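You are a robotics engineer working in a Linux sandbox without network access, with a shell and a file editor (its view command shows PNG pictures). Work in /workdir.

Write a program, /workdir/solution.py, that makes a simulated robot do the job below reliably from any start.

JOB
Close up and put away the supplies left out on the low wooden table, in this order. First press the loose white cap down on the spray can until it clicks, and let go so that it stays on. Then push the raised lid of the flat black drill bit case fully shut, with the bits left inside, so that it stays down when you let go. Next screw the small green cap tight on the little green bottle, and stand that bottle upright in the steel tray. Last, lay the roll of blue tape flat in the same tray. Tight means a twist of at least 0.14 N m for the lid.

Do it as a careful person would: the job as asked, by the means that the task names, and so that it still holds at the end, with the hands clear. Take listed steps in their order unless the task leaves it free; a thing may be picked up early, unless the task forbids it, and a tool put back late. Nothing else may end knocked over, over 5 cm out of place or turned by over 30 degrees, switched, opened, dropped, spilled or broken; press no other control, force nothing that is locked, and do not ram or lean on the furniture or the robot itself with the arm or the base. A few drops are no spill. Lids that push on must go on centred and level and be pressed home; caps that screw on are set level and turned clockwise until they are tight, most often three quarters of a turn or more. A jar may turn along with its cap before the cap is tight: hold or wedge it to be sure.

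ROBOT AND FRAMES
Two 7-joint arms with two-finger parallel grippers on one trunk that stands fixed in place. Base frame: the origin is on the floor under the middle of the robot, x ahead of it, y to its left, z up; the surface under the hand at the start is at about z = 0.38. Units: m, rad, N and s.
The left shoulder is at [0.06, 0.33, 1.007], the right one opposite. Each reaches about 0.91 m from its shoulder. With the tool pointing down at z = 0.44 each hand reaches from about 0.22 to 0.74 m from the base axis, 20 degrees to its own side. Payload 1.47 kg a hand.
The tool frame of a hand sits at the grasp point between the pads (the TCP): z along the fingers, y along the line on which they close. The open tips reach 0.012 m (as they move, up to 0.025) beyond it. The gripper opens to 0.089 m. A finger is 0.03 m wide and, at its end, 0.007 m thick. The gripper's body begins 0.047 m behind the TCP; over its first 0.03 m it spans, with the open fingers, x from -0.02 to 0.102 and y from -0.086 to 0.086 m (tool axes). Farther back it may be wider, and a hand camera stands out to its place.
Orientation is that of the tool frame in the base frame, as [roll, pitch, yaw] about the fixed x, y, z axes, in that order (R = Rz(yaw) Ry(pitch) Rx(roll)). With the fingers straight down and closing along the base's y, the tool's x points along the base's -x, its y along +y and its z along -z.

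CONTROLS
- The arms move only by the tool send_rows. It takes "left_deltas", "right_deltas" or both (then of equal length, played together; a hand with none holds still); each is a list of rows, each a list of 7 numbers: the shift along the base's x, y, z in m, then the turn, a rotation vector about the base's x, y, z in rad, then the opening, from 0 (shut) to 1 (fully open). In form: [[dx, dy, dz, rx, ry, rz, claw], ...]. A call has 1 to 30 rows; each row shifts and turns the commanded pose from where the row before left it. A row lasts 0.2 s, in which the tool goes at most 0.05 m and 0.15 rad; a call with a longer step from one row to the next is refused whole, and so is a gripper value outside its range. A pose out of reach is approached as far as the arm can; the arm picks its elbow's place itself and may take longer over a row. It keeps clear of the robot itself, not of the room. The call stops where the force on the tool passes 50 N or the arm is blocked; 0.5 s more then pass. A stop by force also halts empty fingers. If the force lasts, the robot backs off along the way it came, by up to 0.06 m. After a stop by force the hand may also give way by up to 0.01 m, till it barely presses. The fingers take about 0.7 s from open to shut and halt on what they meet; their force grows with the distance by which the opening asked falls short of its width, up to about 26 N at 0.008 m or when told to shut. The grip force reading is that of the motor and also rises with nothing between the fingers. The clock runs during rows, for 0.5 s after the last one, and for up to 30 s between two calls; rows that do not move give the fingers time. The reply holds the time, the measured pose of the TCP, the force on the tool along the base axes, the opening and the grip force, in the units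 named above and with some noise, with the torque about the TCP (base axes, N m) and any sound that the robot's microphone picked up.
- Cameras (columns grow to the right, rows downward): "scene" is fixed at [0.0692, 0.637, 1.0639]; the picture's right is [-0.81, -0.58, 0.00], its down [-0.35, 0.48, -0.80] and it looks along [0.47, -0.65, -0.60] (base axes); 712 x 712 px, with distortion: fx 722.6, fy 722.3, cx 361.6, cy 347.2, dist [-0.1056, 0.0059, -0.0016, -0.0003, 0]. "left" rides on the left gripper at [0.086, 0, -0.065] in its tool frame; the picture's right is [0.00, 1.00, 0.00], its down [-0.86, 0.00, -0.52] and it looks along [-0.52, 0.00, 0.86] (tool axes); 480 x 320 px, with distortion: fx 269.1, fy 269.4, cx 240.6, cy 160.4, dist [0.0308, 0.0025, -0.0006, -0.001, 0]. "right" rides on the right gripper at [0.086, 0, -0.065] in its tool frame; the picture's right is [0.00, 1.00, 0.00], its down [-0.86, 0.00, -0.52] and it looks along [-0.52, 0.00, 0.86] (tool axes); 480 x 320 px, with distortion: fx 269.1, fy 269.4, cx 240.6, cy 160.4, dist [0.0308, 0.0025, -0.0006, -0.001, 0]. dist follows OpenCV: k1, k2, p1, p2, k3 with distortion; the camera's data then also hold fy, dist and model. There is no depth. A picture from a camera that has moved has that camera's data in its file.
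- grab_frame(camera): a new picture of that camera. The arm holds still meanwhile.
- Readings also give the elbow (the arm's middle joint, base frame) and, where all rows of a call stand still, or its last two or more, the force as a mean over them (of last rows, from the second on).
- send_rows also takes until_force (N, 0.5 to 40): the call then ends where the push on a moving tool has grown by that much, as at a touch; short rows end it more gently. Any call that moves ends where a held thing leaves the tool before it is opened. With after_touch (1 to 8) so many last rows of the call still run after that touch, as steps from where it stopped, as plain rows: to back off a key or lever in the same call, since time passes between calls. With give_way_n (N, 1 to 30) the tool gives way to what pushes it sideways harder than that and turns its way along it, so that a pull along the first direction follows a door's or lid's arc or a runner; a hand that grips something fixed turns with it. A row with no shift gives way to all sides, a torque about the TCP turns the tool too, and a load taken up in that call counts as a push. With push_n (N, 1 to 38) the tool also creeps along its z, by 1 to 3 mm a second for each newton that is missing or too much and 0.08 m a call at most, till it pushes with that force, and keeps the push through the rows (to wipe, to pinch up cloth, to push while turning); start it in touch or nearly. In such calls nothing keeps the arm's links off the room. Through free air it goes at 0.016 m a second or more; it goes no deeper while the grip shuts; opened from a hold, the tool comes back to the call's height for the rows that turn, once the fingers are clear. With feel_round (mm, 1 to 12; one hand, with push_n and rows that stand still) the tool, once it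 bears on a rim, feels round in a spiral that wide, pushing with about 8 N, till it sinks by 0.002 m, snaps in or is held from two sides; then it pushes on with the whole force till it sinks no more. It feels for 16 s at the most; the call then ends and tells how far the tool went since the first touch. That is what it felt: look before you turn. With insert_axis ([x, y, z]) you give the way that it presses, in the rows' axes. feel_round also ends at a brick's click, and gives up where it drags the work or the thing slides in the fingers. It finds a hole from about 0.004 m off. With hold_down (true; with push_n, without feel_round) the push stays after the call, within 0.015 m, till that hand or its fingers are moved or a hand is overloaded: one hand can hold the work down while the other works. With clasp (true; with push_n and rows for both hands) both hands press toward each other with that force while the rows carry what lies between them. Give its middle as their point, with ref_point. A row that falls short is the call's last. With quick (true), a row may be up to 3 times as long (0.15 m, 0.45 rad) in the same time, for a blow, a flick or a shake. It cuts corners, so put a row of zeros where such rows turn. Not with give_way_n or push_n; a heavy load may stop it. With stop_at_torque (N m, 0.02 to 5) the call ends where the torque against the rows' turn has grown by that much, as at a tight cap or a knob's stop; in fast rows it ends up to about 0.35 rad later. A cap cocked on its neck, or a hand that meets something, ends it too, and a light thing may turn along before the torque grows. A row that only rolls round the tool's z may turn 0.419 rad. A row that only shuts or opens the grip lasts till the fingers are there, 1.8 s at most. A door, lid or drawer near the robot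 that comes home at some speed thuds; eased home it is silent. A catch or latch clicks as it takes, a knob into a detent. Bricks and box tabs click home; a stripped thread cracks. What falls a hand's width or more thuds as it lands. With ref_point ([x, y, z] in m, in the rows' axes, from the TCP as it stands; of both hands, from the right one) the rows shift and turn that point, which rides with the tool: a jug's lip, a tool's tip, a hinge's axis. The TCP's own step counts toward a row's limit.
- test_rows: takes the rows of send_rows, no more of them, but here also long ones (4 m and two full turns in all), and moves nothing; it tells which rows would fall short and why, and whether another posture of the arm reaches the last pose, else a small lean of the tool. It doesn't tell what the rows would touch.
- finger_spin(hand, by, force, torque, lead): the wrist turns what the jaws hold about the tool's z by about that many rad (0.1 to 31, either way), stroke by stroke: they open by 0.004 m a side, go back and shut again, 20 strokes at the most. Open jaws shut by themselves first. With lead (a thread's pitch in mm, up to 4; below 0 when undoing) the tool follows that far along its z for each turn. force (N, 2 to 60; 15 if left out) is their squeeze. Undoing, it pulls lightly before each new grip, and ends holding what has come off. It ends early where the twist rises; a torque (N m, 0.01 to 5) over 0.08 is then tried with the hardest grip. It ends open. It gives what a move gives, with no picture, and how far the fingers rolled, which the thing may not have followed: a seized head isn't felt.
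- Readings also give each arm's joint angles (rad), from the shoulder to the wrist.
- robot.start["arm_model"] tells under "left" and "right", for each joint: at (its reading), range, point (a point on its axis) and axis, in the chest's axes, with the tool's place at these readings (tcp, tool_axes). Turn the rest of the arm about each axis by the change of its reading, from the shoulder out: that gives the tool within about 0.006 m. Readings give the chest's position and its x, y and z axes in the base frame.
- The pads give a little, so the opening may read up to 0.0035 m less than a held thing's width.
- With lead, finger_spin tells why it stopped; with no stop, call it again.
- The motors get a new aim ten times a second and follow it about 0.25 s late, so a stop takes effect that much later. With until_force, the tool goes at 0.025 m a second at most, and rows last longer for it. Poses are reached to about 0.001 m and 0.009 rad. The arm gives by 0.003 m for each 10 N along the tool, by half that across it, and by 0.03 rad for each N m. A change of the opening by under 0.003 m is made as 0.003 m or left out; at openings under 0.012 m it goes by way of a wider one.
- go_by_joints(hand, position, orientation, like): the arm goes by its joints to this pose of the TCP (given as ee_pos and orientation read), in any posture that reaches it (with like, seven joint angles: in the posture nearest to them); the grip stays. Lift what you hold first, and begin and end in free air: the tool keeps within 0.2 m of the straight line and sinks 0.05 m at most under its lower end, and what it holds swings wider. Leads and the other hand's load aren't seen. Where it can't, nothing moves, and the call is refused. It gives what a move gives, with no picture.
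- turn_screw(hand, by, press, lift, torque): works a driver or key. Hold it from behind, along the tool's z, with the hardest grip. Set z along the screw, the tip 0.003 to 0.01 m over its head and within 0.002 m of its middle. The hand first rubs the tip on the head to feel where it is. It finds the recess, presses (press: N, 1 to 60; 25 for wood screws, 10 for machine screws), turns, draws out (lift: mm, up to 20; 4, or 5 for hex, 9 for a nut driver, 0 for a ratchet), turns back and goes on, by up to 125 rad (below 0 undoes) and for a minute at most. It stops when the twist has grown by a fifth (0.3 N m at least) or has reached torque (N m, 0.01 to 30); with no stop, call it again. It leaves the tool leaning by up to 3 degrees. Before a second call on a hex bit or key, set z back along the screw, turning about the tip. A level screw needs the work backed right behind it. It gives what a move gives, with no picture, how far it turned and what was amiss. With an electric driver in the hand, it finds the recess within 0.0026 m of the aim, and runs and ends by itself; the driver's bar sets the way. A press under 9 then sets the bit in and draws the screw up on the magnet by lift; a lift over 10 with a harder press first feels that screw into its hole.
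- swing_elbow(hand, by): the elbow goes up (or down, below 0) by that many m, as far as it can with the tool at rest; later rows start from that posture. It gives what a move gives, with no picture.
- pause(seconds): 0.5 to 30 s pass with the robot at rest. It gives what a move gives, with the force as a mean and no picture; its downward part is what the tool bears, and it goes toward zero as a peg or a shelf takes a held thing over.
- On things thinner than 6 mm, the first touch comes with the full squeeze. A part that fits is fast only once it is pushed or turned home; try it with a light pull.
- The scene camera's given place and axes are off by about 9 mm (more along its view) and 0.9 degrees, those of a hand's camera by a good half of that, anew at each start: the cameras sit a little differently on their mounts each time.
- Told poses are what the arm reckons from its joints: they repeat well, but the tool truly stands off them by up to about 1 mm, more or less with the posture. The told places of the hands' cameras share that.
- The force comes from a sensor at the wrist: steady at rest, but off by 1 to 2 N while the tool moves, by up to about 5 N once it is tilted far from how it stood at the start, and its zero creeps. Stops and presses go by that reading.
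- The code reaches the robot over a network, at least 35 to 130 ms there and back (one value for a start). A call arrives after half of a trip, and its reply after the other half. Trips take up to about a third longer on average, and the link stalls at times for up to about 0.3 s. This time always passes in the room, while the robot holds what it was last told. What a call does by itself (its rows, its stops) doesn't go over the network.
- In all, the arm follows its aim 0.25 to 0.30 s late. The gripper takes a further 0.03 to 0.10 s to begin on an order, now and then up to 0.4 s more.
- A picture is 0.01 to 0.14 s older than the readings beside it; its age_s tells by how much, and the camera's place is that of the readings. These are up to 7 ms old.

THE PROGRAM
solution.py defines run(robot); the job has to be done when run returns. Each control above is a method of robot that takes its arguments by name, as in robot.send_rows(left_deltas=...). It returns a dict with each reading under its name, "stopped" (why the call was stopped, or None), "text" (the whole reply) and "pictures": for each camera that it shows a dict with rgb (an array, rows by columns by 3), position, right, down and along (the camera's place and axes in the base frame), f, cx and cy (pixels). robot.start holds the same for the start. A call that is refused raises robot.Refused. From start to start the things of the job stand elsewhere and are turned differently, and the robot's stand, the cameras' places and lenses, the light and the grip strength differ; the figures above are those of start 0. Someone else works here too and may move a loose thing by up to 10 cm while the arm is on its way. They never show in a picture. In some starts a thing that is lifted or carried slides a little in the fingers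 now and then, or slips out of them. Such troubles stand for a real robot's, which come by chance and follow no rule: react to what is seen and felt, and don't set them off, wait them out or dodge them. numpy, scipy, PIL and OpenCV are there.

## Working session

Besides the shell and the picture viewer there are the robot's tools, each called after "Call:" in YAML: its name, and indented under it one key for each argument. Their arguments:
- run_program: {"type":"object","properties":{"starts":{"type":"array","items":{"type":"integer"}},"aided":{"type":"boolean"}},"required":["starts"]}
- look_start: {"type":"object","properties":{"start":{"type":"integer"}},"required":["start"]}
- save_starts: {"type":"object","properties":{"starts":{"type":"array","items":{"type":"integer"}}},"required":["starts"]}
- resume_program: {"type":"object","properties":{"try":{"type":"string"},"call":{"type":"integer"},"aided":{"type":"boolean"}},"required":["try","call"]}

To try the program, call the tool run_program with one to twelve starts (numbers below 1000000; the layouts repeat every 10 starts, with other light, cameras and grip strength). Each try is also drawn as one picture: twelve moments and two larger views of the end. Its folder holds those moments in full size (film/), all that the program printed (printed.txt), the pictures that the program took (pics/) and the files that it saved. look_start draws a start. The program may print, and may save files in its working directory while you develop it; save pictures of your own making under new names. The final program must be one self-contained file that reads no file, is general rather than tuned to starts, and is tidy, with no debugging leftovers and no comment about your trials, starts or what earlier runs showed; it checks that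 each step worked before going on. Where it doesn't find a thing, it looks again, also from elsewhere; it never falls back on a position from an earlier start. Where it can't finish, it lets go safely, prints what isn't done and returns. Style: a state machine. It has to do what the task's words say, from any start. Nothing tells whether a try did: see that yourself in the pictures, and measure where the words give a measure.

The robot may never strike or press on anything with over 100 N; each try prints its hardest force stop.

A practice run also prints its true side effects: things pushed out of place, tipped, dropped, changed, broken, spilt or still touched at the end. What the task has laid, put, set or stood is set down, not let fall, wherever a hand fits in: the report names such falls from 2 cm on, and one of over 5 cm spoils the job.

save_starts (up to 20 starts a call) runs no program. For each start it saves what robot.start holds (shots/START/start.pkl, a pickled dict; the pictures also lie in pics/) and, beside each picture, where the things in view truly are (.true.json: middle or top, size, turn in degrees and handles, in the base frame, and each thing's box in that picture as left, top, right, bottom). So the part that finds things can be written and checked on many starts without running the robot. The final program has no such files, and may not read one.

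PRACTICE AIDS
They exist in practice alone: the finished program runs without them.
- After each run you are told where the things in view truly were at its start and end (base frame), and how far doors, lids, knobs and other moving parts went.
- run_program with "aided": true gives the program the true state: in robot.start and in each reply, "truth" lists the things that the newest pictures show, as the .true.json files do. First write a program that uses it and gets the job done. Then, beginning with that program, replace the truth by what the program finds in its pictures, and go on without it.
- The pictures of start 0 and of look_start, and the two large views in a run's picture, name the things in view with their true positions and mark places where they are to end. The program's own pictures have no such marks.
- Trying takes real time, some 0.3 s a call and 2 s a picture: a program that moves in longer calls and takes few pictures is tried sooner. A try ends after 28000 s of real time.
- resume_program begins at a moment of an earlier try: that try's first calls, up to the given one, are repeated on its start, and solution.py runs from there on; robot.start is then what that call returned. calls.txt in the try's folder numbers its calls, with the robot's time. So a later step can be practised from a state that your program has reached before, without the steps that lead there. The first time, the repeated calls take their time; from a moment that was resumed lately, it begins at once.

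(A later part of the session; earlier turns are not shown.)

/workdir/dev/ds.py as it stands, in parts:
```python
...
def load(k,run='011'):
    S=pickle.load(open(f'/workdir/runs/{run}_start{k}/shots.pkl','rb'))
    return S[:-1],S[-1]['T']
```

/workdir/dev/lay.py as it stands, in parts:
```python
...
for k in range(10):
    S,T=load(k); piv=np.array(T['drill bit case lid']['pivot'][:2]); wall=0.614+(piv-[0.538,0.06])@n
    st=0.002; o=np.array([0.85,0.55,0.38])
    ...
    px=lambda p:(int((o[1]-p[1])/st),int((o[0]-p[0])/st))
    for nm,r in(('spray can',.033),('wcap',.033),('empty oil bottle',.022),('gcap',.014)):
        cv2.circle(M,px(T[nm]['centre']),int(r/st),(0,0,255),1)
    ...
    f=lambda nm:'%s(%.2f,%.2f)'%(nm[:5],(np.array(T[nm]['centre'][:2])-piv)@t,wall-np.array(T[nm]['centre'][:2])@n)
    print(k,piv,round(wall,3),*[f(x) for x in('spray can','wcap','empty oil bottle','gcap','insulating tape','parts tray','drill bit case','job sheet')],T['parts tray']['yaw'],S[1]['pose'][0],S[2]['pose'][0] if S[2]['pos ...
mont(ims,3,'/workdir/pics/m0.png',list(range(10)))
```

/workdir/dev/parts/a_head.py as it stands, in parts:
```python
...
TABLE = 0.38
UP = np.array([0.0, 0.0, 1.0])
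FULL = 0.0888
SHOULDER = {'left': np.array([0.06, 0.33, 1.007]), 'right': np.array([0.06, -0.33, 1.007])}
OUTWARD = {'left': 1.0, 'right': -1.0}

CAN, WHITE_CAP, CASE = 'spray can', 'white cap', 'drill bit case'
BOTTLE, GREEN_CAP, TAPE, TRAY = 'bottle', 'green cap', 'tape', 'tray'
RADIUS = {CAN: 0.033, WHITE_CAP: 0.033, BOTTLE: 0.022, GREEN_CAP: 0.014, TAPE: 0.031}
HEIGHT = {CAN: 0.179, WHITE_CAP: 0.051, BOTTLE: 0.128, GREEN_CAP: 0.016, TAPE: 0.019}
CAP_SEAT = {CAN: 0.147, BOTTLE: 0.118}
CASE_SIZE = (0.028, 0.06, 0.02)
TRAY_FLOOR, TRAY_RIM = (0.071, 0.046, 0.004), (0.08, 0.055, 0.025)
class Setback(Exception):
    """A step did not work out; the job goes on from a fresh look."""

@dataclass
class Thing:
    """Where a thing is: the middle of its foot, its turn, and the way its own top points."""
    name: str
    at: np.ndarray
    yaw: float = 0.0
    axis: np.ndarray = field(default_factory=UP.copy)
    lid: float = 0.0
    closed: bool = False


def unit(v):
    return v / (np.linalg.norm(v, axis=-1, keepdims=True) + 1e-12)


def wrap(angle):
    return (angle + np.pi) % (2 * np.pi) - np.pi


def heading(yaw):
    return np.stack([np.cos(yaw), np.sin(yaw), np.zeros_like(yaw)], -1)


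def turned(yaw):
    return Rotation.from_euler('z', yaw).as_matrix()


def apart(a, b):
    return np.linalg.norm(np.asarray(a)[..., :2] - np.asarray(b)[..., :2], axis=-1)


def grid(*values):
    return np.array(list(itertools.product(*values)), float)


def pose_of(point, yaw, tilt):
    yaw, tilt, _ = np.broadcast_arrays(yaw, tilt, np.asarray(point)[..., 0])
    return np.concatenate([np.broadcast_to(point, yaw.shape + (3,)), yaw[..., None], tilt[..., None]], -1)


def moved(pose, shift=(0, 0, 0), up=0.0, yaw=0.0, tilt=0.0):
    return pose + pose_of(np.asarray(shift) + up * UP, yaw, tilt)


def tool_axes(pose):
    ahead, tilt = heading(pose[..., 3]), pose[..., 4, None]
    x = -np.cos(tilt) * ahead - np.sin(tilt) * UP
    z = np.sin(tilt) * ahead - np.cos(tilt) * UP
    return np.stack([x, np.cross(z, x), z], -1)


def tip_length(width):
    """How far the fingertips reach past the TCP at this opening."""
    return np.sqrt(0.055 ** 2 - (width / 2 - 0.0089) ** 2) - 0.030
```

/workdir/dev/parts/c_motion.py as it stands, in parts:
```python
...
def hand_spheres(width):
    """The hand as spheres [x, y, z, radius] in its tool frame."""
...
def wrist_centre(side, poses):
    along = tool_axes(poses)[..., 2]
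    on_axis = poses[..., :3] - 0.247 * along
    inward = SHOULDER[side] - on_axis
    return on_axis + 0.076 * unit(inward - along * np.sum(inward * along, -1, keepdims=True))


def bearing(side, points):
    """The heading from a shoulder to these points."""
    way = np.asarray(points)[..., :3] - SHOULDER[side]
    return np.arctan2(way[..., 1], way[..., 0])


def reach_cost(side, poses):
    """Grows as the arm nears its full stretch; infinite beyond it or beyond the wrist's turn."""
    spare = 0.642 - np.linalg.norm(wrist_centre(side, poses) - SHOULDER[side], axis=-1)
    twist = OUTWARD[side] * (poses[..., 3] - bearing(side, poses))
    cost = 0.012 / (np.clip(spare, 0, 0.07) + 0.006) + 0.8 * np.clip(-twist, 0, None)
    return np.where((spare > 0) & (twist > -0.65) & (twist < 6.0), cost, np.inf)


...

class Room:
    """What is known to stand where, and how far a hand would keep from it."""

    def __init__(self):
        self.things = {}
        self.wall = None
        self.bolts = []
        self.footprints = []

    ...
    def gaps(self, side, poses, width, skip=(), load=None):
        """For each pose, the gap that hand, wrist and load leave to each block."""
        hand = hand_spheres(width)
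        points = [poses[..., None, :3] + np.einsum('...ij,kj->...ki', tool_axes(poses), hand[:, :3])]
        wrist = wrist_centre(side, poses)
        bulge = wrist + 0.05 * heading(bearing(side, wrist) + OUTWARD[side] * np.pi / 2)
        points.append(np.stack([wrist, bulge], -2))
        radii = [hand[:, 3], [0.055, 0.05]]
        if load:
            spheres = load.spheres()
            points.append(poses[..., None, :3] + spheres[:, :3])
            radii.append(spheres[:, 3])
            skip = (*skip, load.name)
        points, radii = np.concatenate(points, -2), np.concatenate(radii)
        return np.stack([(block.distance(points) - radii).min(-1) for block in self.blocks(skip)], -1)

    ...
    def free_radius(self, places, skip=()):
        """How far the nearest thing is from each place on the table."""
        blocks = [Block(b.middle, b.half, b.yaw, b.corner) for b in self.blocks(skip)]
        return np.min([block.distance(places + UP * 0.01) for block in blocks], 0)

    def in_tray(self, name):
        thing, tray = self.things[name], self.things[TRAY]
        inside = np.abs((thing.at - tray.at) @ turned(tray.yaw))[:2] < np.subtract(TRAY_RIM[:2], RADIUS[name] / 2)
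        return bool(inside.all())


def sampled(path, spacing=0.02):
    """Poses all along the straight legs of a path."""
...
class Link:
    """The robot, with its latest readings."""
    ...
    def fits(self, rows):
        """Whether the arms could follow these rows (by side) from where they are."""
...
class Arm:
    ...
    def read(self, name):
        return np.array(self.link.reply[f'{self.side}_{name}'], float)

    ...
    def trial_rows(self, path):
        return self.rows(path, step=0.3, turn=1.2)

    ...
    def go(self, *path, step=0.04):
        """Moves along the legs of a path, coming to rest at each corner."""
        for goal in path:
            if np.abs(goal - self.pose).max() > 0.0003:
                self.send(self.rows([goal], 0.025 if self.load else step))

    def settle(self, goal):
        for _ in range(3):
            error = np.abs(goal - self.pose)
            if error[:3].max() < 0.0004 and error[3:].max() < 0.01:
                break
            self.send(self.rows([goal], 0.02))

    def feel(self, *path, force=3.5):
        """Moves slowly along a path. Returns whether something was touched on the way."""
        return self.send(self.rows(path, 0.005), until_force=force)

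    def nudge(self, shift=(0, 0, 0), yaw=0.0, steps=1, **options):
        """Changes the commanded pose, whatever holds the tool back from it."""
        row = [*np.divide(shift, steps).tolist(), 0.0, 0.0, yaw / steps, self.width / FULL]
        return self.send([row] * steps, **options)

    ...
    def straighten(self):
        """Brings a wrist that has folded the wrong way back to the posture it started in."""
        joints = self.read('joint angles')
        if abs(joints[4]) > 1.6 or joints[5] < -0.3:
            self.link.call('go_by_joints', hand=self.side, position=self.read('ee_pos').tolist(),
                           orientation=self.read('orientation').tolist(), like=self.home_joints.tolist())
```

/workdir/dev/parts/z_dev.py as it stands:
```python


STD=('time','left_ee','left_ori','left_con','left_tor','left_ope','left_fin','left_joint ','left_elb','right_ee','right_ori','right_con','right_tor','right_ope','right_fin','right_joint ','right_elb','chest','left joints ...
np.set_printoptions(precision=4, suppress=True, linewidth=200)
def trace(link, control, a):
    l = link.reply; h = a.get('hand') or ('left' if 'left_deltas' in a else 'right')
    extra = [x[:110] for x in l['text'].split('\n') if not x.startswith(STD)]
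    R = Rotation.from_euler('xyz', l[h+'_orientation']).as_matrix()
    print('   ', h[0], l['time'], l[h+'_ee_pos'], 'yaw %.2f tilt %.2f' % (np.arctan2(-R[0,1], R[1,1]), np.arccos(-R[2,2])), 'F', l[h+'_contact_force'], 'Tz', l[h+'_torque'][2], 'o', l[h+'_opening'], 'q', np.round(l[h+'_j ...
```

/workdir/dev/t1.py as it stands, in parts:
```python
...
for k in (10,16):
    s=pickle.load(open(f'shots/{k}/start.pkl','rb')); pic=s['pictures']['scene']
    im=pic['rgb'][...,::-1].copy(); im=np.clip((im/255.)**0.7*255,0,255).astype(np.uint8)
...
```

```bash
cd /workdir/dev/parts; python3 - <<'E'
s=open('c_motion.py').read()
a=s.index('@dataclass\nclass Load'); b=s.index('class Room:')
s=s[:a]+'''@dataclass
class Load:
    """A thing in a hand: the middle of its foot in the tool frame, and the tilt that keeps it upright."""
    name: str
    width: float
    foot: np.ndarray
    level: float

    def spheres(self):
        rim = (RADIUS[self.name] - 0.003) * heading(np.arange(12) * np.pi / 6)
        levels = np.linspace(0.003, min(HEIGHT[self.name], 0.09) - 0.003, 3)
        points = np.concatenate([rim + UP * level for level in levels] + [[UP * levels[0]]])
        points = self.foot + points @ tool_axes(pose_of(UP, 0.0, self.level))
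        return np.column_stack([points, np.full(len(points), 0.003)])

    def pose_at(self, point, yaw):
        """The hand's pose in which the thing stands upright on this point."""
        pose = pose_of(point, yaw, self.level)
        return moved(pose, -tool_axes(pose) @ self.foot)


def grasp_of(name, tilt):
    """How a thing comes to lie in a hand that takes it from above with this tilt."""
    height, depth = GRASP[name]
    width = 2 * NECK if name == BOTTLE else 2 * RADIUS[name]
    height = max(height, 0.003 + (tip_length(width) - depth) * np.cos(tilt) + 0.015 * abs(np.sin(tilt)))
    return Load(name, width, depth * UP - height * tool_axes(pose_of(UP, 0.0, tilt))[2], tilt)


'''+s[b:]
s=s.replace('''        hand = hand_spheres(width)
        points = [poses[..., None, :3] + np.einsum('...ij,kj->...ki', tool_axes(poses), hand[:, :3])]
        wrist = wrist_centre(side, poses)
        bulge = wrist + 0.05 * heading(bearing(side, wrist) + OUTWARD[side] * np.pi / 2)
        points.append(np.stack([wrist, bulge], -2))
        radii = [hand[:, 3], [0.055, 0.05]]
        if load:
            spheres = load.spheres()
            points.append(poses[..., None, :3] + spheres[:, :3])
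            radii.append(spheres[:, 3])
            skip = (*skip, load.name)
        points, radii = np.concatenate(points, -2), np.concatenate(radii)
''','''        hand = hand_spheres(width)
        if load:
            hand, skip = np.concatenate([hand, load.spheres()]), (*skip, load.name)
        wrist = wrist_centre(side, poses)
        bulge = wrist + 0.05 * heading(bearing(side, wrist) + OUTWARD[side] * np.pi / 2)
        points = poses[..., None, :3] + hand[:, :3] @ np.swapaxes(tool_axes(poses), -1, -2)
        points = np.concatenate([points, np.stack([wrist, bulge], -2)], -2)
        radii = np.append(hand[:, 3], [0.055, 0.05])
''')
open('c_motion.py','w').write(s)
s=open('a_head.py').read()
s=s.replace("CASE_SIZE =","NECK = 0.011\n# The height on a thing's axis at which the pads take it, and how far past the TCP that point lies.\nGRASP = {WHITE_CAP: (0.038, 0.0), BOTTLE: (0.119, 0.012), GREEN_CAP: (0.0105, 0.018), TAPE: (0.011, 0.014)}\nCASE_SIZE =")
open('a_head.py','w').write(s)
E
cat > d_job.py <<'E'


# ---------------------------------------------------------------- the job

TRAVEL = 0.64
TILTS = (0.0, 0.15, 0.3, 0.45, 0.6)
STROKE = 0.4
TIGHT = 0.22


def yaws_of(side):
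    return OUTWARD[side] * np.arange(-1.5, 5.4, 0.15)


def descent(poses, *heights):
    """Paths that come down on the poses from these heights above them."""
    return np.stack([moved(poses, up=height) for height in heights], -2)


def hold_path(spot, yaw, tilt):
    """How a slanted hand comes down behind the bottle and in round its body."""
    grip = pose_of(spot + 0.068 * UP, yaw, tilt)
    grip = moved(grip, -0.012 * tool_axes(grip)[..., 2])
    back = -heading(grip[..., 3])
    return np.stack([moved(grip, 0.03 * back, 0.19, tilt=-0.45), moved(grip, 0.03 * back, 0.08, tilt=-0.15),
                     moved(grip, 0.025 * back, 0.01), grip], -2)


def screw_path(spot, yaw):
    """How the other hand, facing the one that holds, comes down on the neck and makes a stroke."""
    seated = grasp_of(GREEN_CAP, 0.0).pose_at(spot + CAP_SEAT[BOTTLE] * UP, yaw + np.pi)
    return np.stack([moved(seated, up=0.05, yaw=STROKE), moved(seated, yaw=STROKE), seated,
                     moved(seated, yaw=-STROKE)], -2)


class State(enum.Enum):
    SURVEY = enum.auto()
    FETCH_WHITE_CAP = enum.auto()
    FIT_WHITE_CAP = enum.auto()
    PRESS_WHITE_CAP = enum.auto()
    SHUT_CASE = enum.auto()
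    STAGE_BOTTLE = enum.auto()
    HOLD_BOTTLE = enum.auto()
    FETCH_GREEN_CAP = enum.auto()
    SEAT_GREEN_CAP = enum.auto()
    TIGHTEN = enum.auto()
    STOW_BOTTLE = enum.auto()
    STOW_TAPE = enum.auto()
    CHECK = enum.auto()
    RECOVER = enum.auto()
    GIVE_UP = enum.auto()
    END = enum.auto()


class Job:
    def __init__(self, robot):
        self.link = Link(robot)
        self.left, self.right = Arm(self.link, 'left'), Arm(self.link, 'right')
        self.arms = (self.left, self.right)
        self.room = Room()
        self.things = self.room.things
        self.sight = Sight(robot, self.room)
        self.hold = None
        self.clicked = self.tight = False
        self.screwed = 0.0
        self.setbacks = 0

    def run(self):
        state = State.SURVEY
        while state is not State.END:
            print(state.name.lower().replace('_', ' '))
            try:
                state = getattr(self, state.name.lower())()
            except Setback as setback:
                print(f'  setback: {setback}')
                self.setbacks += 1
                state = State.RECOVER if self.setbacks <= 3 else State.GIVE_UP

    def open_steps(self):
        """The steps that are not done, in their order, each with the state that begins it."""
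        def stowed(name):
            return name in self.things and TRAY in self.things and self.room.in_tray(name)

        def closed(name):
            return name in self.things and self.things[name].closed

        steps = [(closed(CAN), State.FETCH_WHITE_CAP, 'the white cap is not on the can'),
                 (self.clicked, State.PRESS_WHITE_CAP, 'the white cap is not pressed home'),
                 (closed(CASE), State.SHUT_CASE, 'the drill bit case is not shut'),
                 (closed(BOTTLE) and self.tight, State.STAGE_BOTTLE, 'the green cap is not tight on the bottle'),
                 (stowed(BOTTLE), State.STOW_BOTTLE, 'the bottle does not stand in the tray'),
                 (stowed(TAPE), State.STOW_TAPE, 'the tape does not lie in the tray')]
        return [(state, words) for done, state, words in steps if not done]

    def next_step(self):
        return next((state for state, _ in self.open_steps()), State.CHECK)

    # -------------------------------------------------- getting there

    def routes(self, arm, goal):
        """Clear ways to a pose, the shortest first. Loads go low; empty hands go over everything."""
        start = arm.pose
        near = apart(start, goal) < 0.04 and abs(start[3] - goal[3]) < 0.4
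        lowest = min(start[2], goal[2]) if arm.load or near else TRAVEL
        vias = [None, *grid(np.arange(0.34, 0.6, 0.06), np.arange(-0.36, 0.37, 0.06))]
        ways = []
        for height, via in itertools.product(np.arange(lowest, max(lowest, 0.72) + 0.01, 0.02), vias):
            way = [moved(pose, up=max(0.0, height - pose[2])) for pose in (start, goal)]
            if via is not None:
                share = apart(start, via) / (apart(start, via) + apart(via, goal) + 1e-9)
                way.insert(1, np.concatenate([via, (way[0] + share * (way[1] - way[0]))[2:]]))
            ways.append((sum(apart(a, b) for a, b in zip(way, way[1:])) + 3 * height + 0.03 * len(way), way + [goal]))
        for _, way in sorted(ways, key=lambda item: item[0])[:400]:
            poses = sampled([start] + way)
            if np.isfinite(reach_cost(arm.side, poses[len(poses) // 10:])).all():
                gaps = self.room.gaps(arm.side, poses, arm.span, load=arm.load)
                if (gaps.min(0) > np.minimum(0.025, np.minimum(gaps[0], gaps[-1]) - 0.002)).all():
                    yield way

    def travel(self, arm, path):
        """Goes to the first pose of a path if the arm can also follow the rest. Returns whether it did."""
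        for way in itertools.islice(self.routes(arm, path[0]), 0, 12, 5):
            if self.link.fits({arm.side: arm.trial_rows([*way, *path[1:]])}):
                arm.go(*way)
                return True
        return False

    def parking(self, arm):
        poses = pose_of(grid([0.39], OUTWARD[arm.side] * np.arange(-0.1, 0.46, 0.02), [0.78]), 0.0, 0.0)
        poses[:, 3] = bearing(arm.side, poses) + OUTWARD[arm.side] * 0.3
        roomy = self.room.gaps(arm.side, poses, FULL)[:, 1:].min(-1) > 0.06
        return poses[roomy & (OUTWARD[arm.side] * (poses[:, 1] - arm.home[1]) < 0.15)][-1]

    def park(self, arm):
        goal = self.parking(arm)
        if np.abs(arm.pose - goal).max() > 0.05:
            if not self.travel(arm, [goal]):
                arm.go(moved(arm.pose, up=max(0.0, 0.72 - arm.pose[2])))
                arm.straighten()
                if not self.travel(arm, [goal]):
                    raise Setback(f'the {arm.side} hand finds no way back')
            arm.straighten()

    def make_way(self, arm):
        other = self.right if arm is self.left else self.left
        if not other.load and not (self.hold is not None and other is self.right):
            self.park(other)

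    def travel_to_best(self, options, what):
        """Of the options (cost, arm, path), goes to the start of the best that the arm can follow."""
        failed = []
        for cost, arm, path in sorted((o for o in options if np.isfinite(o[0])), key=lambda o: o[0]):
            if any(arm is other and np.abs((path - tried) * [10, 10, 10, 1, 3]).max() < 0.4 for other, tried in failed):
                continue
            self.make_way(arm)
            print('    try', what, arm.side, 'cost %.2f' % cost, path[-1])  #DEV
            if self.travel(arm, path):
                return arm, path
            failed.append((arm, path))
            if len(failed) == 10:
                break
        raise Setback(f'no clear way to the {what}')

    def options(self, arm, paths, width, skip=(), extra=0.0):
        cost = self.room.cost(arm.side, paths, width, skip, arm.load) + extra
        cost += 0.12 * np.abs(paths[:, 0, 3] - arm.pose[3]) + np.abs(paths[:, -1, 4])
        return [(c, arm, path) for c, path in zip(cost, paths)]

    def approach(self, name, plan):
        """Brings a hand over a thing and looks at it there, starting anew if it is not where it was."""
        for _ in range(4):
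            if name not in self.things:
                self.search(name)
            was = self.things[name]
            arm, path = self.travel_to_best(plan(), name)
            if not self.sight.find(name, [self.sight.look(arm)]):
                self.search(name, arm)
                continue
            now = self.things[name]
            if apart(was.at, now.at) < 0.008 and abs(wrap(was.yaw - now.yaw)) < 0.1:
                return arm, moved(path, now.at - was.at)
            print('    MOVED', name, was.at, now.at)  #DEV
        raise Setback(f'the {name} does not stay put')

    def search(self, name, arm=None):
        """Looks for a thing from higher up."""
        if arm:
            self.travel(arm, [moved(arm.pose, -0.05 * heading(arm.pose[3]), up=0.1)])
            if self.sight.find(name, [self.sight.look(arm)], anywhere=True):
                return
        raise Setback(f'the {name} is not to be seen')

    # -------------------------------------------------- taking and setting down

    def placings(self, arm, load, points, hover):
        """Paths, at every yaw, on which a load is set on one of these points."""
        poses = load.pose_at(np.atleast_2d(points)[:, None], yaws_of(arm.side)).reshape(-1, 5)
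        return descent(poses, hover, hover / 2, 0.015, 0.0)

    def take(self, name, onward, arms=None, tilts=TILTS, yaw=None):
        """Picks a thing up. `onward` tells what it costs to deliver a given load with a given arm."""
        def plan():
            options = []
            for arm, tilt in itertools.product(arms or self.arms, tilts):
                load = grasp_of(name, tilt)
                paths = self.placings(arm, load, self.things[name].at, 0.07)
                extra = onward(arm, load) + (0.0 if yaw is None else 0.15 * np.abs(paths[:, 0, 3] - yaw))
                extra = extra + self.room.cost(arm.side, paths[:, -1:], load.width, [name]) / 2
                options += self.options(arm, paths, min(load.width + 0.024, FULL), [name], extra)
            return options

        for _ in range(3):
            for arm in arms or self.arms:
                if arm.width < FULL and self.hold is None or arm is self.left:
                    arm.width = FULL
            arm, path = self.approach(name, plan)
            load = grasp_of(name, path[-1, 4])
            arm.width = min(load.width + 0.024, FULL)
            arm.go(path[1] if name != WHITE_CAP else path[0])
            if not arm.feel(path[-1]):
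                was = self.things[name]
                if self.sight.find(name, [self.sight.look(arm)]) and apart(was.at, self.things[name].at) < 0.006:
                    arm.settle(moved(path[-1], self.things[name].at - was.at))
                    width = arm.grip(0.0)
                    if -0.008 < width - load.width < 0.008:
                        arm.load, load.width = load, width
                        del self.things[name]
                        arm.go(moved(arm.pose, up=0.025))
                        return arm
                    arm.grip(load.width + 0.024)
            arm.go(path[0])
        raise Setback(f'the {name} cannot be gripped')

    def set_down(self, arm, point, yaw, opening=0.012):
        """Lowers the load on a point till it is borne, lets go and draws back. Returns whether it did."""
        load = arm.load
        goal = load.pose_at(point, yaw)
        above = moved(goal, up=max(arm.pose[2] - goal[2], 0.02))
        arm.settle(above)
        if not arm.feel(moved(goal, up=-0.008)) or arm.pose[2] - goal[2] > 0.005:
            print('    set-down height off', arm.pose[2] - goal[2])  #DEV
            arm.go(above)
            return False
        self.things[load.name] = Thing(load.name, np.array(point), closed=load.name == BOTTLE and self.tight)
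        arm.grip(load.width + opening)
        arm.go(moved(arm.pose, up=0.07))
        arm.grip(FULL)
        return True

    def set_on_table(self, arm, spots):
        name = arm.load.name
        for _ in range(3):
            self.sight.inspect_load(arm, self.sight.look(arm))
            paths = self.placings(arm, arm.load, spots, 0.03)
            _, path = self.travel_to_best(self.options(arm, paths, arm.span + 0.012), f'place for the {name}')
            spot = path[-1, :3] + tool_axes(path[-1]) @ arm.load.foot
            self.sight.inspect_load(arm, self.sight.look(arm))
            if self.set_down(arm, spot, path[-1, 3]):
                if not self.sight.find(name, [self.sight.look(arm)]):
                    raise Setback(f'the {name} does not stand where it was put')
                return
        raise Setback(f'the {name} cannot be set down')

    def shift(self, name, spots):
        """Moves a thing to one of these places on the table."""
        def onward(arm, load):
            return self.room.cost(arm.side, self.placings(arm, load, spots, 0.03), load.width + 0.012, load=load).min()

        self.set_on_table(self.take(name, onward), spots)

    def free_spots(self, name, near, count=4):
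        spots = self.room.spots(0.02)
        roomy = np.minimum(self.room.free_radius(spots, [name]) - RADIUS[name], 0.04)
        return spots[np.argsort(apart(spots, near) - 8 * roomy)[:count]]

    # -------------------------------------------------- states

    def survey(self):
        views = []
        for arm in self.arms:
            out, y = OUTWARD[arm.side], arm.home[1]
            for x, inward, z, yaw, tilt in ((0.42, 0.0, 0.76, 0.0, -0.2), (0.40, 0.06, 0.70, 1.4, -0.25)):
                arm.go(np.array([x, y - out * inward, z, out * yaw, tilt]))
                views.append(self.sight.look(arm))
            arm.go(np.array([0.40, y, 0.78, 0.0, 0.0]))
        self.sight.survey(views)
        return self.next_step()

    def fetch_white_cap(self):
        def onward(arm, load):
            paths = self.placings(arm, load, self.things[CAN].at + CAP_SEAT[CAN] * UP, 0.06)
            return self.room.cost(arm.side, paths, FULL, [CAN], load).min()

        self.take(WHITE_CAP, onward)
        return State.FIT_WHITE_CAP

    def fit_white_cap(self):
        arm = next(arm for arm in self.arms if arm.load)

        def plan():
            seat = self.things[CAN].at + CAP_SEAT[CAN] * UP
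            return self.options(arm, self.placings(arm, arm.load, seat, 0.06), FULL, [CAN])

        self.sight.inspect_load(arm, self.sight.look(arm))
        _, path = self.approach(CAN, plan)
        self.sight.inspect_load(arm, self.sight.latest)
        goal = arm.load.pose_at(self.things[CAN].at + CAP_SEAT[CAN] * UP, path[-1, 3])
        arm.settle(moved(goal, up=0.04))
        if not arm.feel(moved(goal, up=-0.008)) or arm.pose[2] - goal[2] > 0.008:
            arm.go(moved(goal, up=0.06))
            raise Setback('the white cap does not come down on the can')
        pushed = self.press(arm, 17.0, 0.014)
        self.clicked = pushed
        arm.grip(FULL)
        self.things[CAN].closed = True
        arm.go(moved(arm.pose, up=0.07))
        if not self.sight.find(CAN, [self.sight.look(arm)]) or not self.things[CAN].closed:
            self.clicked = False
            raise Setback('the white cap did not stay on the can')
        return self.next_step()

    def press(self, arm, force, depth):
        """Presses down by steps till it snaps or the force is reached, and eases off. Returns whether it snapped."""
        rest, snapped, steps = arm.read('contact_force')[2], False, 0
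        while not snapped and steps * 0.002 < depth and arm.read('contact_force')[2] - rest < force:
            arm.nudge(-0.002 * UP)
            snapped = any(word in self.link.reply['text'] for word in ('snap', 'click'))
            steps += 1
        arm.nudge(UP * max(arm.read('contact_force')[2] - rest, 0.0) / 1800, steps=2)
        return snapped

    def press_white_cap(self):
        top = CAP_SEAT[CAN] + HEIGHT[WHITE_CAP]

        def plan():
            options = []
            for arm, tilt in itertools.product(self.arms, TILTS):
                tips = pose_of(self.things[CAN].at + UP * (top + 0.015 * np.sin(tilt)), yaws_of(arm.side), tilt)
                tips = moved(tips, -tip_length(0.0) * tool_axes(tips)[..., 2] + 0.012 * np.sign(tilt) * heading(tips[:, 3]))
                options += self.options(arm, descent(tips, 0.05, 0.0), FULL, [CAN])
            return options

        arm, path = self.approach(CAN, plan)
        arm.grip(0.0)
        if arm.feel(moved(path[-1], up=-0.006)):
            snapped = self.press(arm, 30.0, 0.024)
            self.clicked = snapped or arm.pose[2] - path[-1, 2] < 0.0015
        arm.go(path[0])
        arm.grip(FULL)
        if not self.clicked:
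            raise Setback('the white cap does not go home')
        return self.next_step()

    def shut_case(self):
        def plan():
            case, options = self.things[CASE], []
            back = heading(case.yaw)
            angles = np.radians([90, 90, 90, 70, 50, 30, 15, 0])[:, None]
            lid = case.at + CASE_SIZE[0] * back + (CASE_SIZE[2] + 0.005) * UP
            lid = lid + 0.044 * (np.sin(angles) * UP - np.cos(angles) * back) + (0.012 + 0.004 * np.sin(angles)) * back
            lid[:2] += (0.018 - 0.056 * min(np.cos(case.lid), 0.0)) * back
            lid[0] += 0.06 * UP
            lid[-1] = lid[-2] * [1, 1, 0] + (TABLE + 0.0255) * UP
            for arm, tilt, aside in itertools.product(self.arms, TILTS[:4], (-0.035, 0.0, 0.035)):
                points = lid + aside * heading(case.yaw + np.pi / 2) + 0.015 * np.sin(tilt) * UP
                paths = pose_of(points[None], yaws_of(arm.side)[:, None], tilt)
                paths = moved(paths, -tip_length(0.0) * tool_axes(paths)[..., 2])
                askew = 0.5 * np.abs(np.sin(paths[:, 0, 3] - case.yaw)) + 15 * abs(aside)
                options += self.options(arm, paths, 0.0, [CASE], askew + self.room.cost(arm.side, paths[:, :1], FULL, [CASE]))
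            return options

        arm, path = self.approach(CASE, plan)
        arm.grip(0.0)
        if arm.feel(path[1]):
            arm.go(path[0])
            raise Setback('something is in the way behind the lid')
        arm.feel(*path[2:-1], force=8.0)
        if arm.feel(moved(path[-1], up=-0.006)):
            self.press(arm, 10.0, 0.012)
        height = arm.pose[2] - path[-1, 2]
        arm.go(moved(arm.pose, up=0.09))
        arm.grip(FULL)
        if not self.sight.find(CASE, [self.sight.look(arm)]) or not self.things[CASE].closed or height > 0.004:
            self.things[CASE].closed = False
            raise Setback('the lid of the case is not down')
        return self.next_step()

    def holds(self, spots, worst=np.inf):
        """Yields (spot, yaw, tilt) at which the right hand can hold the bottle while the left one screws."""
        rows = np.array([[*spot, yaw, tilt] for spot in spots for yaw in np.arange(-0.3, 1.55, 0.15) for tilt in (0.87, 0.96)])
        off_line = rows[:, 3] - bearing('right', rows)
        wrist = rows[:, :3] - 0.25 * heading(rows[:, 3])
        stretch = apart(rows, SHOULDER['right'])
        able = (np.abs(off_line) < 0.8) & (wrist[:, 0] > 0.2) & (stretch > 0.36) & (stretch < 0.72)
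        rows, cost = rows[able], (np.abs(off_line - 0.15) + 4 * np.abs(stretch - 0.52) + 0.01 / (wrist[:, 0] - 0.195))[able]
        spot, yaw, tilt = rows[:, :3], rows[:, 3], rows[:, 4]
        cost += self.room.cost('right', hold_path(spot, yaw, tilt), FULL, [BOTTLE]) + 4 * (0.96 - tilt)
        cost += self.room.cost('left', screw_path(spot, yaw), 0.04, [BOTTLE, GREEN_CAP])
        if GREEN_CAP in self.things:
            cost += 20 * np.clip(0.2 - apart(spot, self.things[GREEN_CAP].at), 0, None)
        failed = []
        for i in np.argsort(cost):
            if cost[i] >= worst or len(failed) == 12:
                return
            if any(np.abs((rows[i] - other) * [10, 10, 0, 1, 3]).max() < 0.28 for other in failed):
                continue
            holder, screwer = hold_path(spot[i], yaw[i], tilt[i]), screw_path(spot[i], yaw[i])
            first = self.right.trial_rows(holder)
            second = self.left.trial_rows([moved(screwer[0], up=0.06), *screwer])
            first[-1][6] = 2 * RADIUS[BOTTLE] / FULL
            second = [[*row[:6], 0.04 / FULL] for row in [[0.0] * 6] * len(first) + second]
            print('    hold', rows[i], 'cost %.2f' % cost[i])  #DEV
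            if self.link.fits({'right': first, 'left': second}):
                yield spot[i], yaw[i], tilt[i]
            failed.append(rows[i])

    def stage_bottle(self):
        """Brings bottle and cap to where the two hands can work on them."""
        if not self.things[BOTTLE].closed:
            paths = self.placings(self.left, grasp_of(GREEN_CAP, 0.0), self.things[GREEN_CAP].at, 0.07)
            if self.room.cost('left', paths, 0.05, [GREEN_CAP]).min() > 8:
                self.shift(GREEN_CAP, self.free_spots(GREEN_CAP, [0.45, 0.25]))
        for arm in self.arms:
            self.park(arm)
        if not self.room.in_tray(BOTTLE) and next(self.holds([self.things[BOTTLE].at], 5.0), None):
            return State.HOLD_BOTTLE
        spots = self.room.spots(0.02)
        spots = spots[self.room.free_radius(spots, [BOTTLE]) > RADIUS[BOTTLE] + 0.015]
        hold = next(self.holds(spots), None)
        if not hold:
            raise Setback('there is no room to hold the bottle')
        self.shift(BOTTLE, hold[0])
        return State.HOLD_BOTTLE

    def hold_bottle(self):
        arm = self.right
        self.park(self.left)
        self.park(arm)
        hold = next(self.holds([self.things[BOTTLE].at]), None)
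        if not hold or not self.travel(arm, hold_path(*hold)):
            raise Setback('the bottle cannot be held where it stands')
        if not self.sight.find(BOTTLE, [self.sight.look(arm)]) or apart(self.things[BOTTLE].at, hold[0]) > 0.01:
            raise Setback('the bottle is not where it stood')
        self.hold = hold_path(self.things[BOTTLE].at, *hold[1:])
        arm.go(self.hold[1])
        if arm.feel(*self.hold[2:], force=5.0):
            raise Setback('the holding hand met something')
        arm.settle(self.hold[-1])
        if abs(arm.grip(0.0) - 2 * RADIUS[BOTTLE]) > 0.005:
            raise Setback('the bottle is not between the fingers')
        return State.TIGHTEN if self.things[BOTTLE].closed else State.FETCH_GREEN_CAP

    def let_bottle_go(self):
        path, self.hold = self.hold, None
        self.right.grip(FULL)
        self.right.go(*[pose for pose in path[-2::-1] if pose[2] > self.right.pose[2]])

    def fetch_green_cap(self):
        self.take(GREEN_CAP, lambda arm, load: 0.0, [self.left], [0.0], self.hold[-1, 3] + np.pi)
        return State.SEAT_GREEN_CAP

    def seat_green_cap(self):
        arm = self.left

        def plan():
            return [(0.0, arm, screw_path(self.things[BOTTLE].at, self.hold[-1, 3]))]

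        self.sight.inspect_load(arm, self.sight.look(arm))
        _, path = self.approach(BOTTLE, plan)
        self.sight.inspect_load(arm, self.sight.latest)
        goal = arm.load.pose_at(self.things[BOTTLE].at + CAP_SEAT[BOTTLE] * UP, path[0, 3])
        arm.settle(moved(goal, up=0.018))
        if not arm.feel(moved(goal, up=-0.006), force=3.0):
            raise Setback('the green cap missed the neck')
        if arm.pose[2] - goal[2] > 0.004:
            arm.nudge(steps=2, push_n=8, feel_round=4)
        if abs(arm.pose[2] - goal[2]) > 0.004:
            arm.go(moved(goal, up=0.05))
            raise Setback('the green cap does not sit on the neck')
        self.things[BOTTLE].at = (arm.pose[:3] + arm.axes @ arm.load.foot) * [1, 1, 0] + TABLE * UP
        self.things[BOTTLE].closed, self.screwed = True, 0.0
        arm.grip(0.04)
        return State.TIGHTEN

    def tighten(self):
        arm = self.left
        path = screw_path(self.things[BOTTLE].at, self.hold[-1, 3])
        if apart(arm.pose, path[0]) > 0.01:
            _, path = self.approach(BOTTLE, lambda: [(0.0, arm, path)])
            arm.grip(0.04)
        start, twist = path[1], 0.0
        for _ in range(14):
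            sunk = 0.0025 * min(self.screwed / 4.7, 1.0)
            arm.go(moved(start, up=-0.0005 - sunk))
            arm.settle(moved(start, up=-0.0005 - sunk))
            rest = arm.read('torque')[2]
            if abs(arm.grip(0.0) - 2 * RADIUS[GREEN_CAP]) > 0.003:
                raise Setback('the green cap is not between the fingers')
            stopped = twist > 0.08 or arm.nudge(-0.0004 * UP, -2 * STROKE, 8, stop_at_torque=0.13)
            twist = arm.read('torque')[2] - rest
            while (stopped or twist > 0.08) and twist < TIGHT and start[3] - arm.pose[3] < 2 * STROKE + 0.1:
                arm.nudge(yaw=-0.04)
                twist = arm.read('torque')[2] - rest
            self.screwed += start[3] - arm.pose[3]
            print('    screwed %.2f twist %.2f holder %.2f' % (self.screwed, twist, self.right.read('torque')[2]))  #DEV
            arm.grip(0.04)
            if twist >= TIGHT:
                break
        else:
            raise Setback('the green cap does not get tight')
        if self.screwed < 2.5:
            raise Setback('the green cap is cocked')
        self.tight = True
        arm.go(moved(arm.pose, up=0.07))
        self.let_bottle_go()
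        return self.next_step()

    def tray_points(self, name):
        """Places on the tray's floor for a thing, clear of the walls and of what lies there."""
        tray = self.things[TRAY]
        x, y = np.subtract(TRAY_FLOOR[:2], RADIUS[name] + 0.005)
        local = grid([-x, -x + 0.006, x - 0.006, x], np.linspace(-y, y, 5), [TRAY_FLOOR[2]])
        return tray.at + local @ turned(tray.yaw).T

    def tray_cost(self, arm, load, points):
        paths = self.placings(arm, load, points, 0.04)
        return self.room.cost(arm.side, paths, load.width + 0.007, load=load).reshape(len(points), -1).min(-1)

    def room_for_tape(self, point):
        """What it would cost to lay the tape in the tray with the bottle standing on this point."""
        bottle = self.things.get(BOTTLE)
        self.things[BOTTLE] = Thing(BOTTLE, point, closed=True)
        points = self.tray_points(TAPE)
        points = points[apart(points, point) > 0.06]
        cost = min(self.tray_cost(arm, grasp_of(TAPE, 0.0), points).min() for arm in self.arms)
        self.things.pop(BOTTLE)
        if bottle:
            self.things[BOTTLE] = bottle
        return min(cost, 50.0)

    def stow(self, name):
        def choices():
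            points = self.tray_points(name)
            if name == TAPE:
                return points, np.zeros(len(points))
            points = points[[1, 2, 3, -4, -3, -2]]
            return points, np.array([self.room_for_tape(point) for point in points])

        def plan():
            points, later = choices()
            paths = self.placings(arm, arm.load, points, 0.04)
            return self.options(arm, paths, arm.span + 0.007, extra=np.repeat(later, len(paths) // len(points)))

        def onward(arm, load):
            return (self.tray_cost(arm, load, points) + later).min()

        points, later = choices()
        arm = self.take(name, onward)
        for _ in range(3):
            self.sight.inspect_load(arm, self.sight.look(arm))
            _, path = self.approach(TRAY, plan)
            point = path[-1, :3] + tool_axes(path[-1]) @ arm.load.foot
            self.sight.inspect_load(arm, self.sight.latest)
            if self.set_down(arm, point, path[-1, 3], 0.007):
                if not self.sight.find(name, [self.sight.look(arm)]) or not self.room.in_tray(name):
                    raise Setback(f'the {name} is not in the tray')
                return self.next_step()
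        raise Setback(f'the {name} does not come down on the floor of the tray')

    def stow_bottle(self):
        return self.stow(BOTTLE)

    def stow_tape(self):
        return self.stow(TAPE)

    def check(self):
        for arm in self.arms:
            self.park(arm)
        self.sight.survey([self.sight.look(arm) for arm in self.arms])
        if self.open_steps():
            raise Setback(self.open_steps()[0][1])
        print('the job is done')
        return State.END

    def free_hands(self):
        for arm in self.arms:
            if arm.load:
                self.set_on_table(arm, self.free_spots(arm.load.name, arm.pose))
        self.left.grip(max(self.left.width, self.left.read('opening') + 0.012))
        self.left.go(moved(self.left.pose, up=max(0.0, TRAVEL - self.left.pose[2])))
        if self.hold is not None:
            self.let_bottle_go()
        for arm in self.arms:
            self.park(arm)
            arm.grip(FULL)

    def recover(self):
        self.free_hands()
        return State.SURVEY

    def give_up(self):
        try:
            self.free_hands()
        except Setback as setback:
            print(f'  setback: {setback}')
        for _, words in self.open_steps():
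            print(f'not done: {words}')
        return State.END


def run(robot):
    Job(robot).run()
E
cat > b_truth.py <<'E'


import pickle
class Sight:
    """truth stand-in"""
    NAMES = {'spray can': CAN, 'empty oil bottle': BOTTLE, 'insulating tape': TAPE, 'parts tray': TRAY, 'drill bit case': CASE}
    def __init__(self, robot, room):
        self.robot, self.room, self.T, self.shots = robot, room, {}, []
        for c, p in robot.start['pictures'].items(): self.shots.append(dict(cam=c, pic=p, truth=robot.start['truth'], tag='start', pose=None if c=='scene' else (np.array(robot.start[c+'_ee_pos']), Rotation.from_euler('xyz', robot.start[c+'_orientation']).as_matrix()), opening=robot.start.get(c+'_opening')))
        self.note(robot.start['truth']); self.first = True
    def note(self, truth):
        seen = {}
        for t in truth:
            n = t['name']
            n = (WHITE_CAP if t['size'][0] > 0.05 else GREEN_CAP) if n == 'lid' else self.NAMES.get(n, n)
            if n in RADIUS and n in self.T and (apart(t['centre'], self.T[n]['centre']) > 0.004 or abs(t['tilt'] - self.T[n]['tilt']) > 1): print('    truth', n, t['centre'], 'tilt', t['tilt'])
            self.T[n] = seen[n] = t
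        return seen
    def look(self, arm):
        r = self.robot.grab_frame(camera=arm.side)
        self.shots.append(dict(cam=arm.side, pic=r['pictures'][arm.side], truth=r['truth'], pose=(arm.pose[:3], arm.axes), opening=float(arm.read('opening')), load=arm.load and arm.load.name, tag=''))
        pickle.dump(self.shots, open('shots.pkl', 'wb'))
        self.latest = self.note(r['truth']); return self.latest
    def find(self, name, views, anywhere=False):
        if not any(name in v for v in views): print('    unseen', name); return False
        self.put(name); return True
    def put(self, name):
        t = self.T[name]; th = Thing(name, np.array([*t['centre'][:2], max(t['foot_top_z'][0], TABLE)]))
        if name == TRAY:
            th.yaw = np.radians(t['yaw']); self.room.bolts = [np.array([-0.04, 0.041, 0]), np.array([0.009, 0.041, 0])]
        if name == CASE:
            th.yaw = np.radians(t['yaw'] + 90); th.lid = np.radians(self.T['drill bit case lid']['now']); th.closed = th.lid < 0.03
        for a, b in ((CAN, WHITE_CAP), (BOTTLE, GREEN_CAP)):
            on = apart(self.T[a]['centre'], self.T[b]['centre']) < 0.012 and abs(self.T[b]['foot_top_z'][0] - self.T[a]['foot_top_z'][0] - CAP_SEAT[a]) < 0.006
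            if name == a: th.closed = on
            if name == b and on: self.room.things.pop(name, None); return
        if t.get('tilt', 0) > 8: print('    FALLEN', name, t); raise SystemExit
        self.room.things[name] = th
    def survey(self, views):
        for n in (CAN, WHITE_CAP, CASE, BOTTLE, GREEN_CAP, TAPE, TRAY): self.put(n)
        if self.first:
            self.first = False
            A = -0.579; self.room.wall = (A, 0.614 + (np.array(self.T['drill bit case lid']['pivot'][:2]) - [0.538, 0.06]) @ heading(A)[:2] - 0.01)
            self.room.footprints = [t.at for t in self.room.things.values()]
    def inspect_load(self, arm, view):
        t = view.get(arm.load.name)
        if t:
            foot = (np.array(t['centre']) - UP * t['size'][2] / 2 - arm.pose[:3]) @ arm.axes
            print('    in hand', arm.load.name, 'change', foot - arm.load.foot, 'tilt', t['tilt'])
            if np.abs(foot - arm.load.foot).max() > 0.0015: arm.load.foot = foot
E
cat > ../build.sh <<'E'
cd /workdir/dev/parts
if [ "$1" = truth ]; then cat a_head.py b_truth.py c_motion.py d_job.py z_dev.py > /workdir/solution.py
elif [ "$1" = final ]; then cat a_head.py b_vision.py c_motion.py d_job.py | grep -v '#DEV' > /workdir/solution.py
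else cat a_head.py b_vision.py c_motion.py d_job.py z_dev.py > /workdir/solution.py; fi
python3 -m py_compile /workdir/solution.py
E
sh ../build.sh truth
```

```text
(no output)
```

Call:
run_program:
  starts: [5]
  aided: true

```text
start 5: the program crashed; ended at 14 s after 10 calls; force stops 0; side effects: none; picture: runs/013_start5/film.png
truly, at the start (base frame, m): spray can middle [0.597, -0.023, 0.469], turned -78.0 degrees; drill bit case lid middle [0.545, 0.06, 0.428], turned to 100.0 degrees (shut 0.0, open 120.0); empty oil bottle middle [0.656, 0.16, 0.444], turned 107.0 degrees; bolt dish top [0.356, 0.036, 0.384], turned 92.0 degrees; insulating tape middle [0.43, 0.17, 0.389], turned -90.0 degrees; lid middle [0.28, -0.12, 0.406], turned -90.0 degrees; box bolt middle [0.317, -0.006, 0.39], turned 57.0 degrees; parts tray middle [0.356, 0.036, 0.392], turned 92.0 degrees; lid middle [0.57, 0.3, 0.388], turned -90.0 degrees; drill bit case middle [0.51, 0.06, 0.39], turned -90.0 degrees; drill bit middle [0.524, 0.06, 0.387], turned -90.0 degrees; drill bit middle [0.51, 0.065, 0.387], turned -90.0 degrees; job sheet middle [0.556, 0.185, 0.381], its own corners [[0.511, 0.264, 0.38], [0.466, 0.169, 0.381], [0.601, 0.107, 0.38], [0.645, 0.202, 0.38]], 100% lying open; box bolt middle [0.314, 0.044, 0.39], turned 57.0 degrees; drill bit middle [0.496, 0.07, 0.387], turned -90.0 degrees
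truly, at the end (base frame, m): spray can middle [0.597, -0.023, 0.469], turned -78.0 degrees; drill bit case lid middle [0.545, 0.06, 0.428], turned to 100.0 degrees (shut 0.0, open 120.0); empty oil bottle middle [0.656, 0.16, 0.444], turned 107.0 degrees; bolt dish top [0.356, 0.036, 0.384], turned 92.0 degrees; insulating tape middle [0.43, 0.17, 0.389], turned -90.0 degrees; lid middle [0.28, -0.12, 0.406], turned -90.0 degrees; box bolt middle [0.317, -0.006, 0.39], turned 57.0 degrees; lid middle [0.57, 0.3, 0.388], turned -90.0 degrees; parts tray middle [0.356, 0.036, 0.392], turned 92.0 degrees; box bolt middle [0.314, 0.044, 0.39], turned 57.0 degrees; job sheet middle [0.556, 0.185, 0.381], its own corners [[0.511, 0.264, 0.38], [0.466, 0.169, 0.381], [0.601, 0.107, 0.38], [0.645, 0.202, 0.38]], 100% lying open; drill bit middle [0.496, 0.07, 0.387], turned -90.0 degrees
truly, parts that move: drill bit case lid turns from 0 (shut) to 120 (open) degrees: 100 at the start, 100 to 100 on the way, 100 at the end
.6, 0.5, 0.7, 2.6, -0.2, 0.2, -1.5]
    l 7.1 [0.4008, 0.2725, 0.7802] yaw -0.00 tilt 0.00 F [-0.2, 0.1, -0.4] Tz 0.0 o 0.0889 q [-1.5, 0.2, 1.6, 2.7, -0.4, 0.5, -2.7]
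    r 8.1 [0.4197, -0.1281, 0.7604] yaw 0.00 tilt 0.19 F [0.0, -0.3, 0.4] Tz -0.01 o 0.0889 q [-0.1, 0.4, 0.6, 2.3, -0.2, 0.7, -2.6]
    r 11.2 [0.401, -0.0682, 0.7004] yaw -1.41 tilt 0.26 F [0.6, 0.0, 0.4] Tz 0.02 o 0.0889 q [0.1, 0.5, 0.4, 2.5, 0.3, 0.2, -1.5]
    r 14.2 [0.3999, -0.1279, 0.78] yaw 0.01 tilt 0.01 F [0.2, -0.1, 0.0] Tz 0.0 o 0.0889 q [-0.0, 0.1, 0.5, 2.5, -0.2, 0.5, -2.5]
fetch white cap
Traceback (most recent call last):
  File "solution.py", line 1050, in run
    Job(robot).run()
    ~~~~~~~~~~~~~~^^
  File "solution.py", line 511, in run
    state = getattr(self, state.name.lower())()
  File "solution.py", line 732, in fetch_white_cap
    self.take(WHITE_CAP, onward)
    ~~~~~~~~~^^^^^^^^^^^^^^^^^^^
  File "solution.py", line 654, in take
    arm, path = self.approach(name, plan)
                ~~~~~~~~~~~~~^^^^^^^^^^^^
  File "solution.py", line 613, in approach
    arm, path = self.travel_to_best(plan(), name)
                                    ~~~~^^
  File "solution.py", line 645, in plan
    extra = onward(arm, load) + (0.0 if yaw is None else 0.15 * np.abs(paths[:, 0, 3] - yaw))
            ~~~~~~^^^^^^^^^^^
  File "solution.py", line 730, in onward
    return self.room.cost(arm.side, paths, FULL, [CAN], load).min()
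           ~~~~~~~~~~~~~~^^^^^^^^^^^^^^^^^^^^^^^^^^^^^^^^^^^^
  File "solution.py", line 285, in cost
    gaps = self.gaps(side, paths[able], width, skip, load).min(-2)
           ~~~~~~~~~^^^^^^^^^^^^^^^^^^^^^^^^^^^^^^^^^^^^^^
  File "solution.py", line 279, in gaps
    return np.stack([(block.distance(points) - radii).min(-1) for block in self.blocks(skip)], -1)
                                                                           ~~~~~~~~~~~^^^^^^
  File "solution.py", line 263, in blocks
    found += blocks_of(thing)
             ~~~~~~~~~^^^^^^^
  File "solution.py", line 212, in blocks_of
    return [Block(at + UP * 0.013, (x, y, 0.013), thing.yaw)] + lid * (thing.lid > 0.2)
                                                                ~~~~^~~~~~~~~~~~~~~~~~~
TypeError: can't multiply sequence by non-int of type 'numpy.bool'
```

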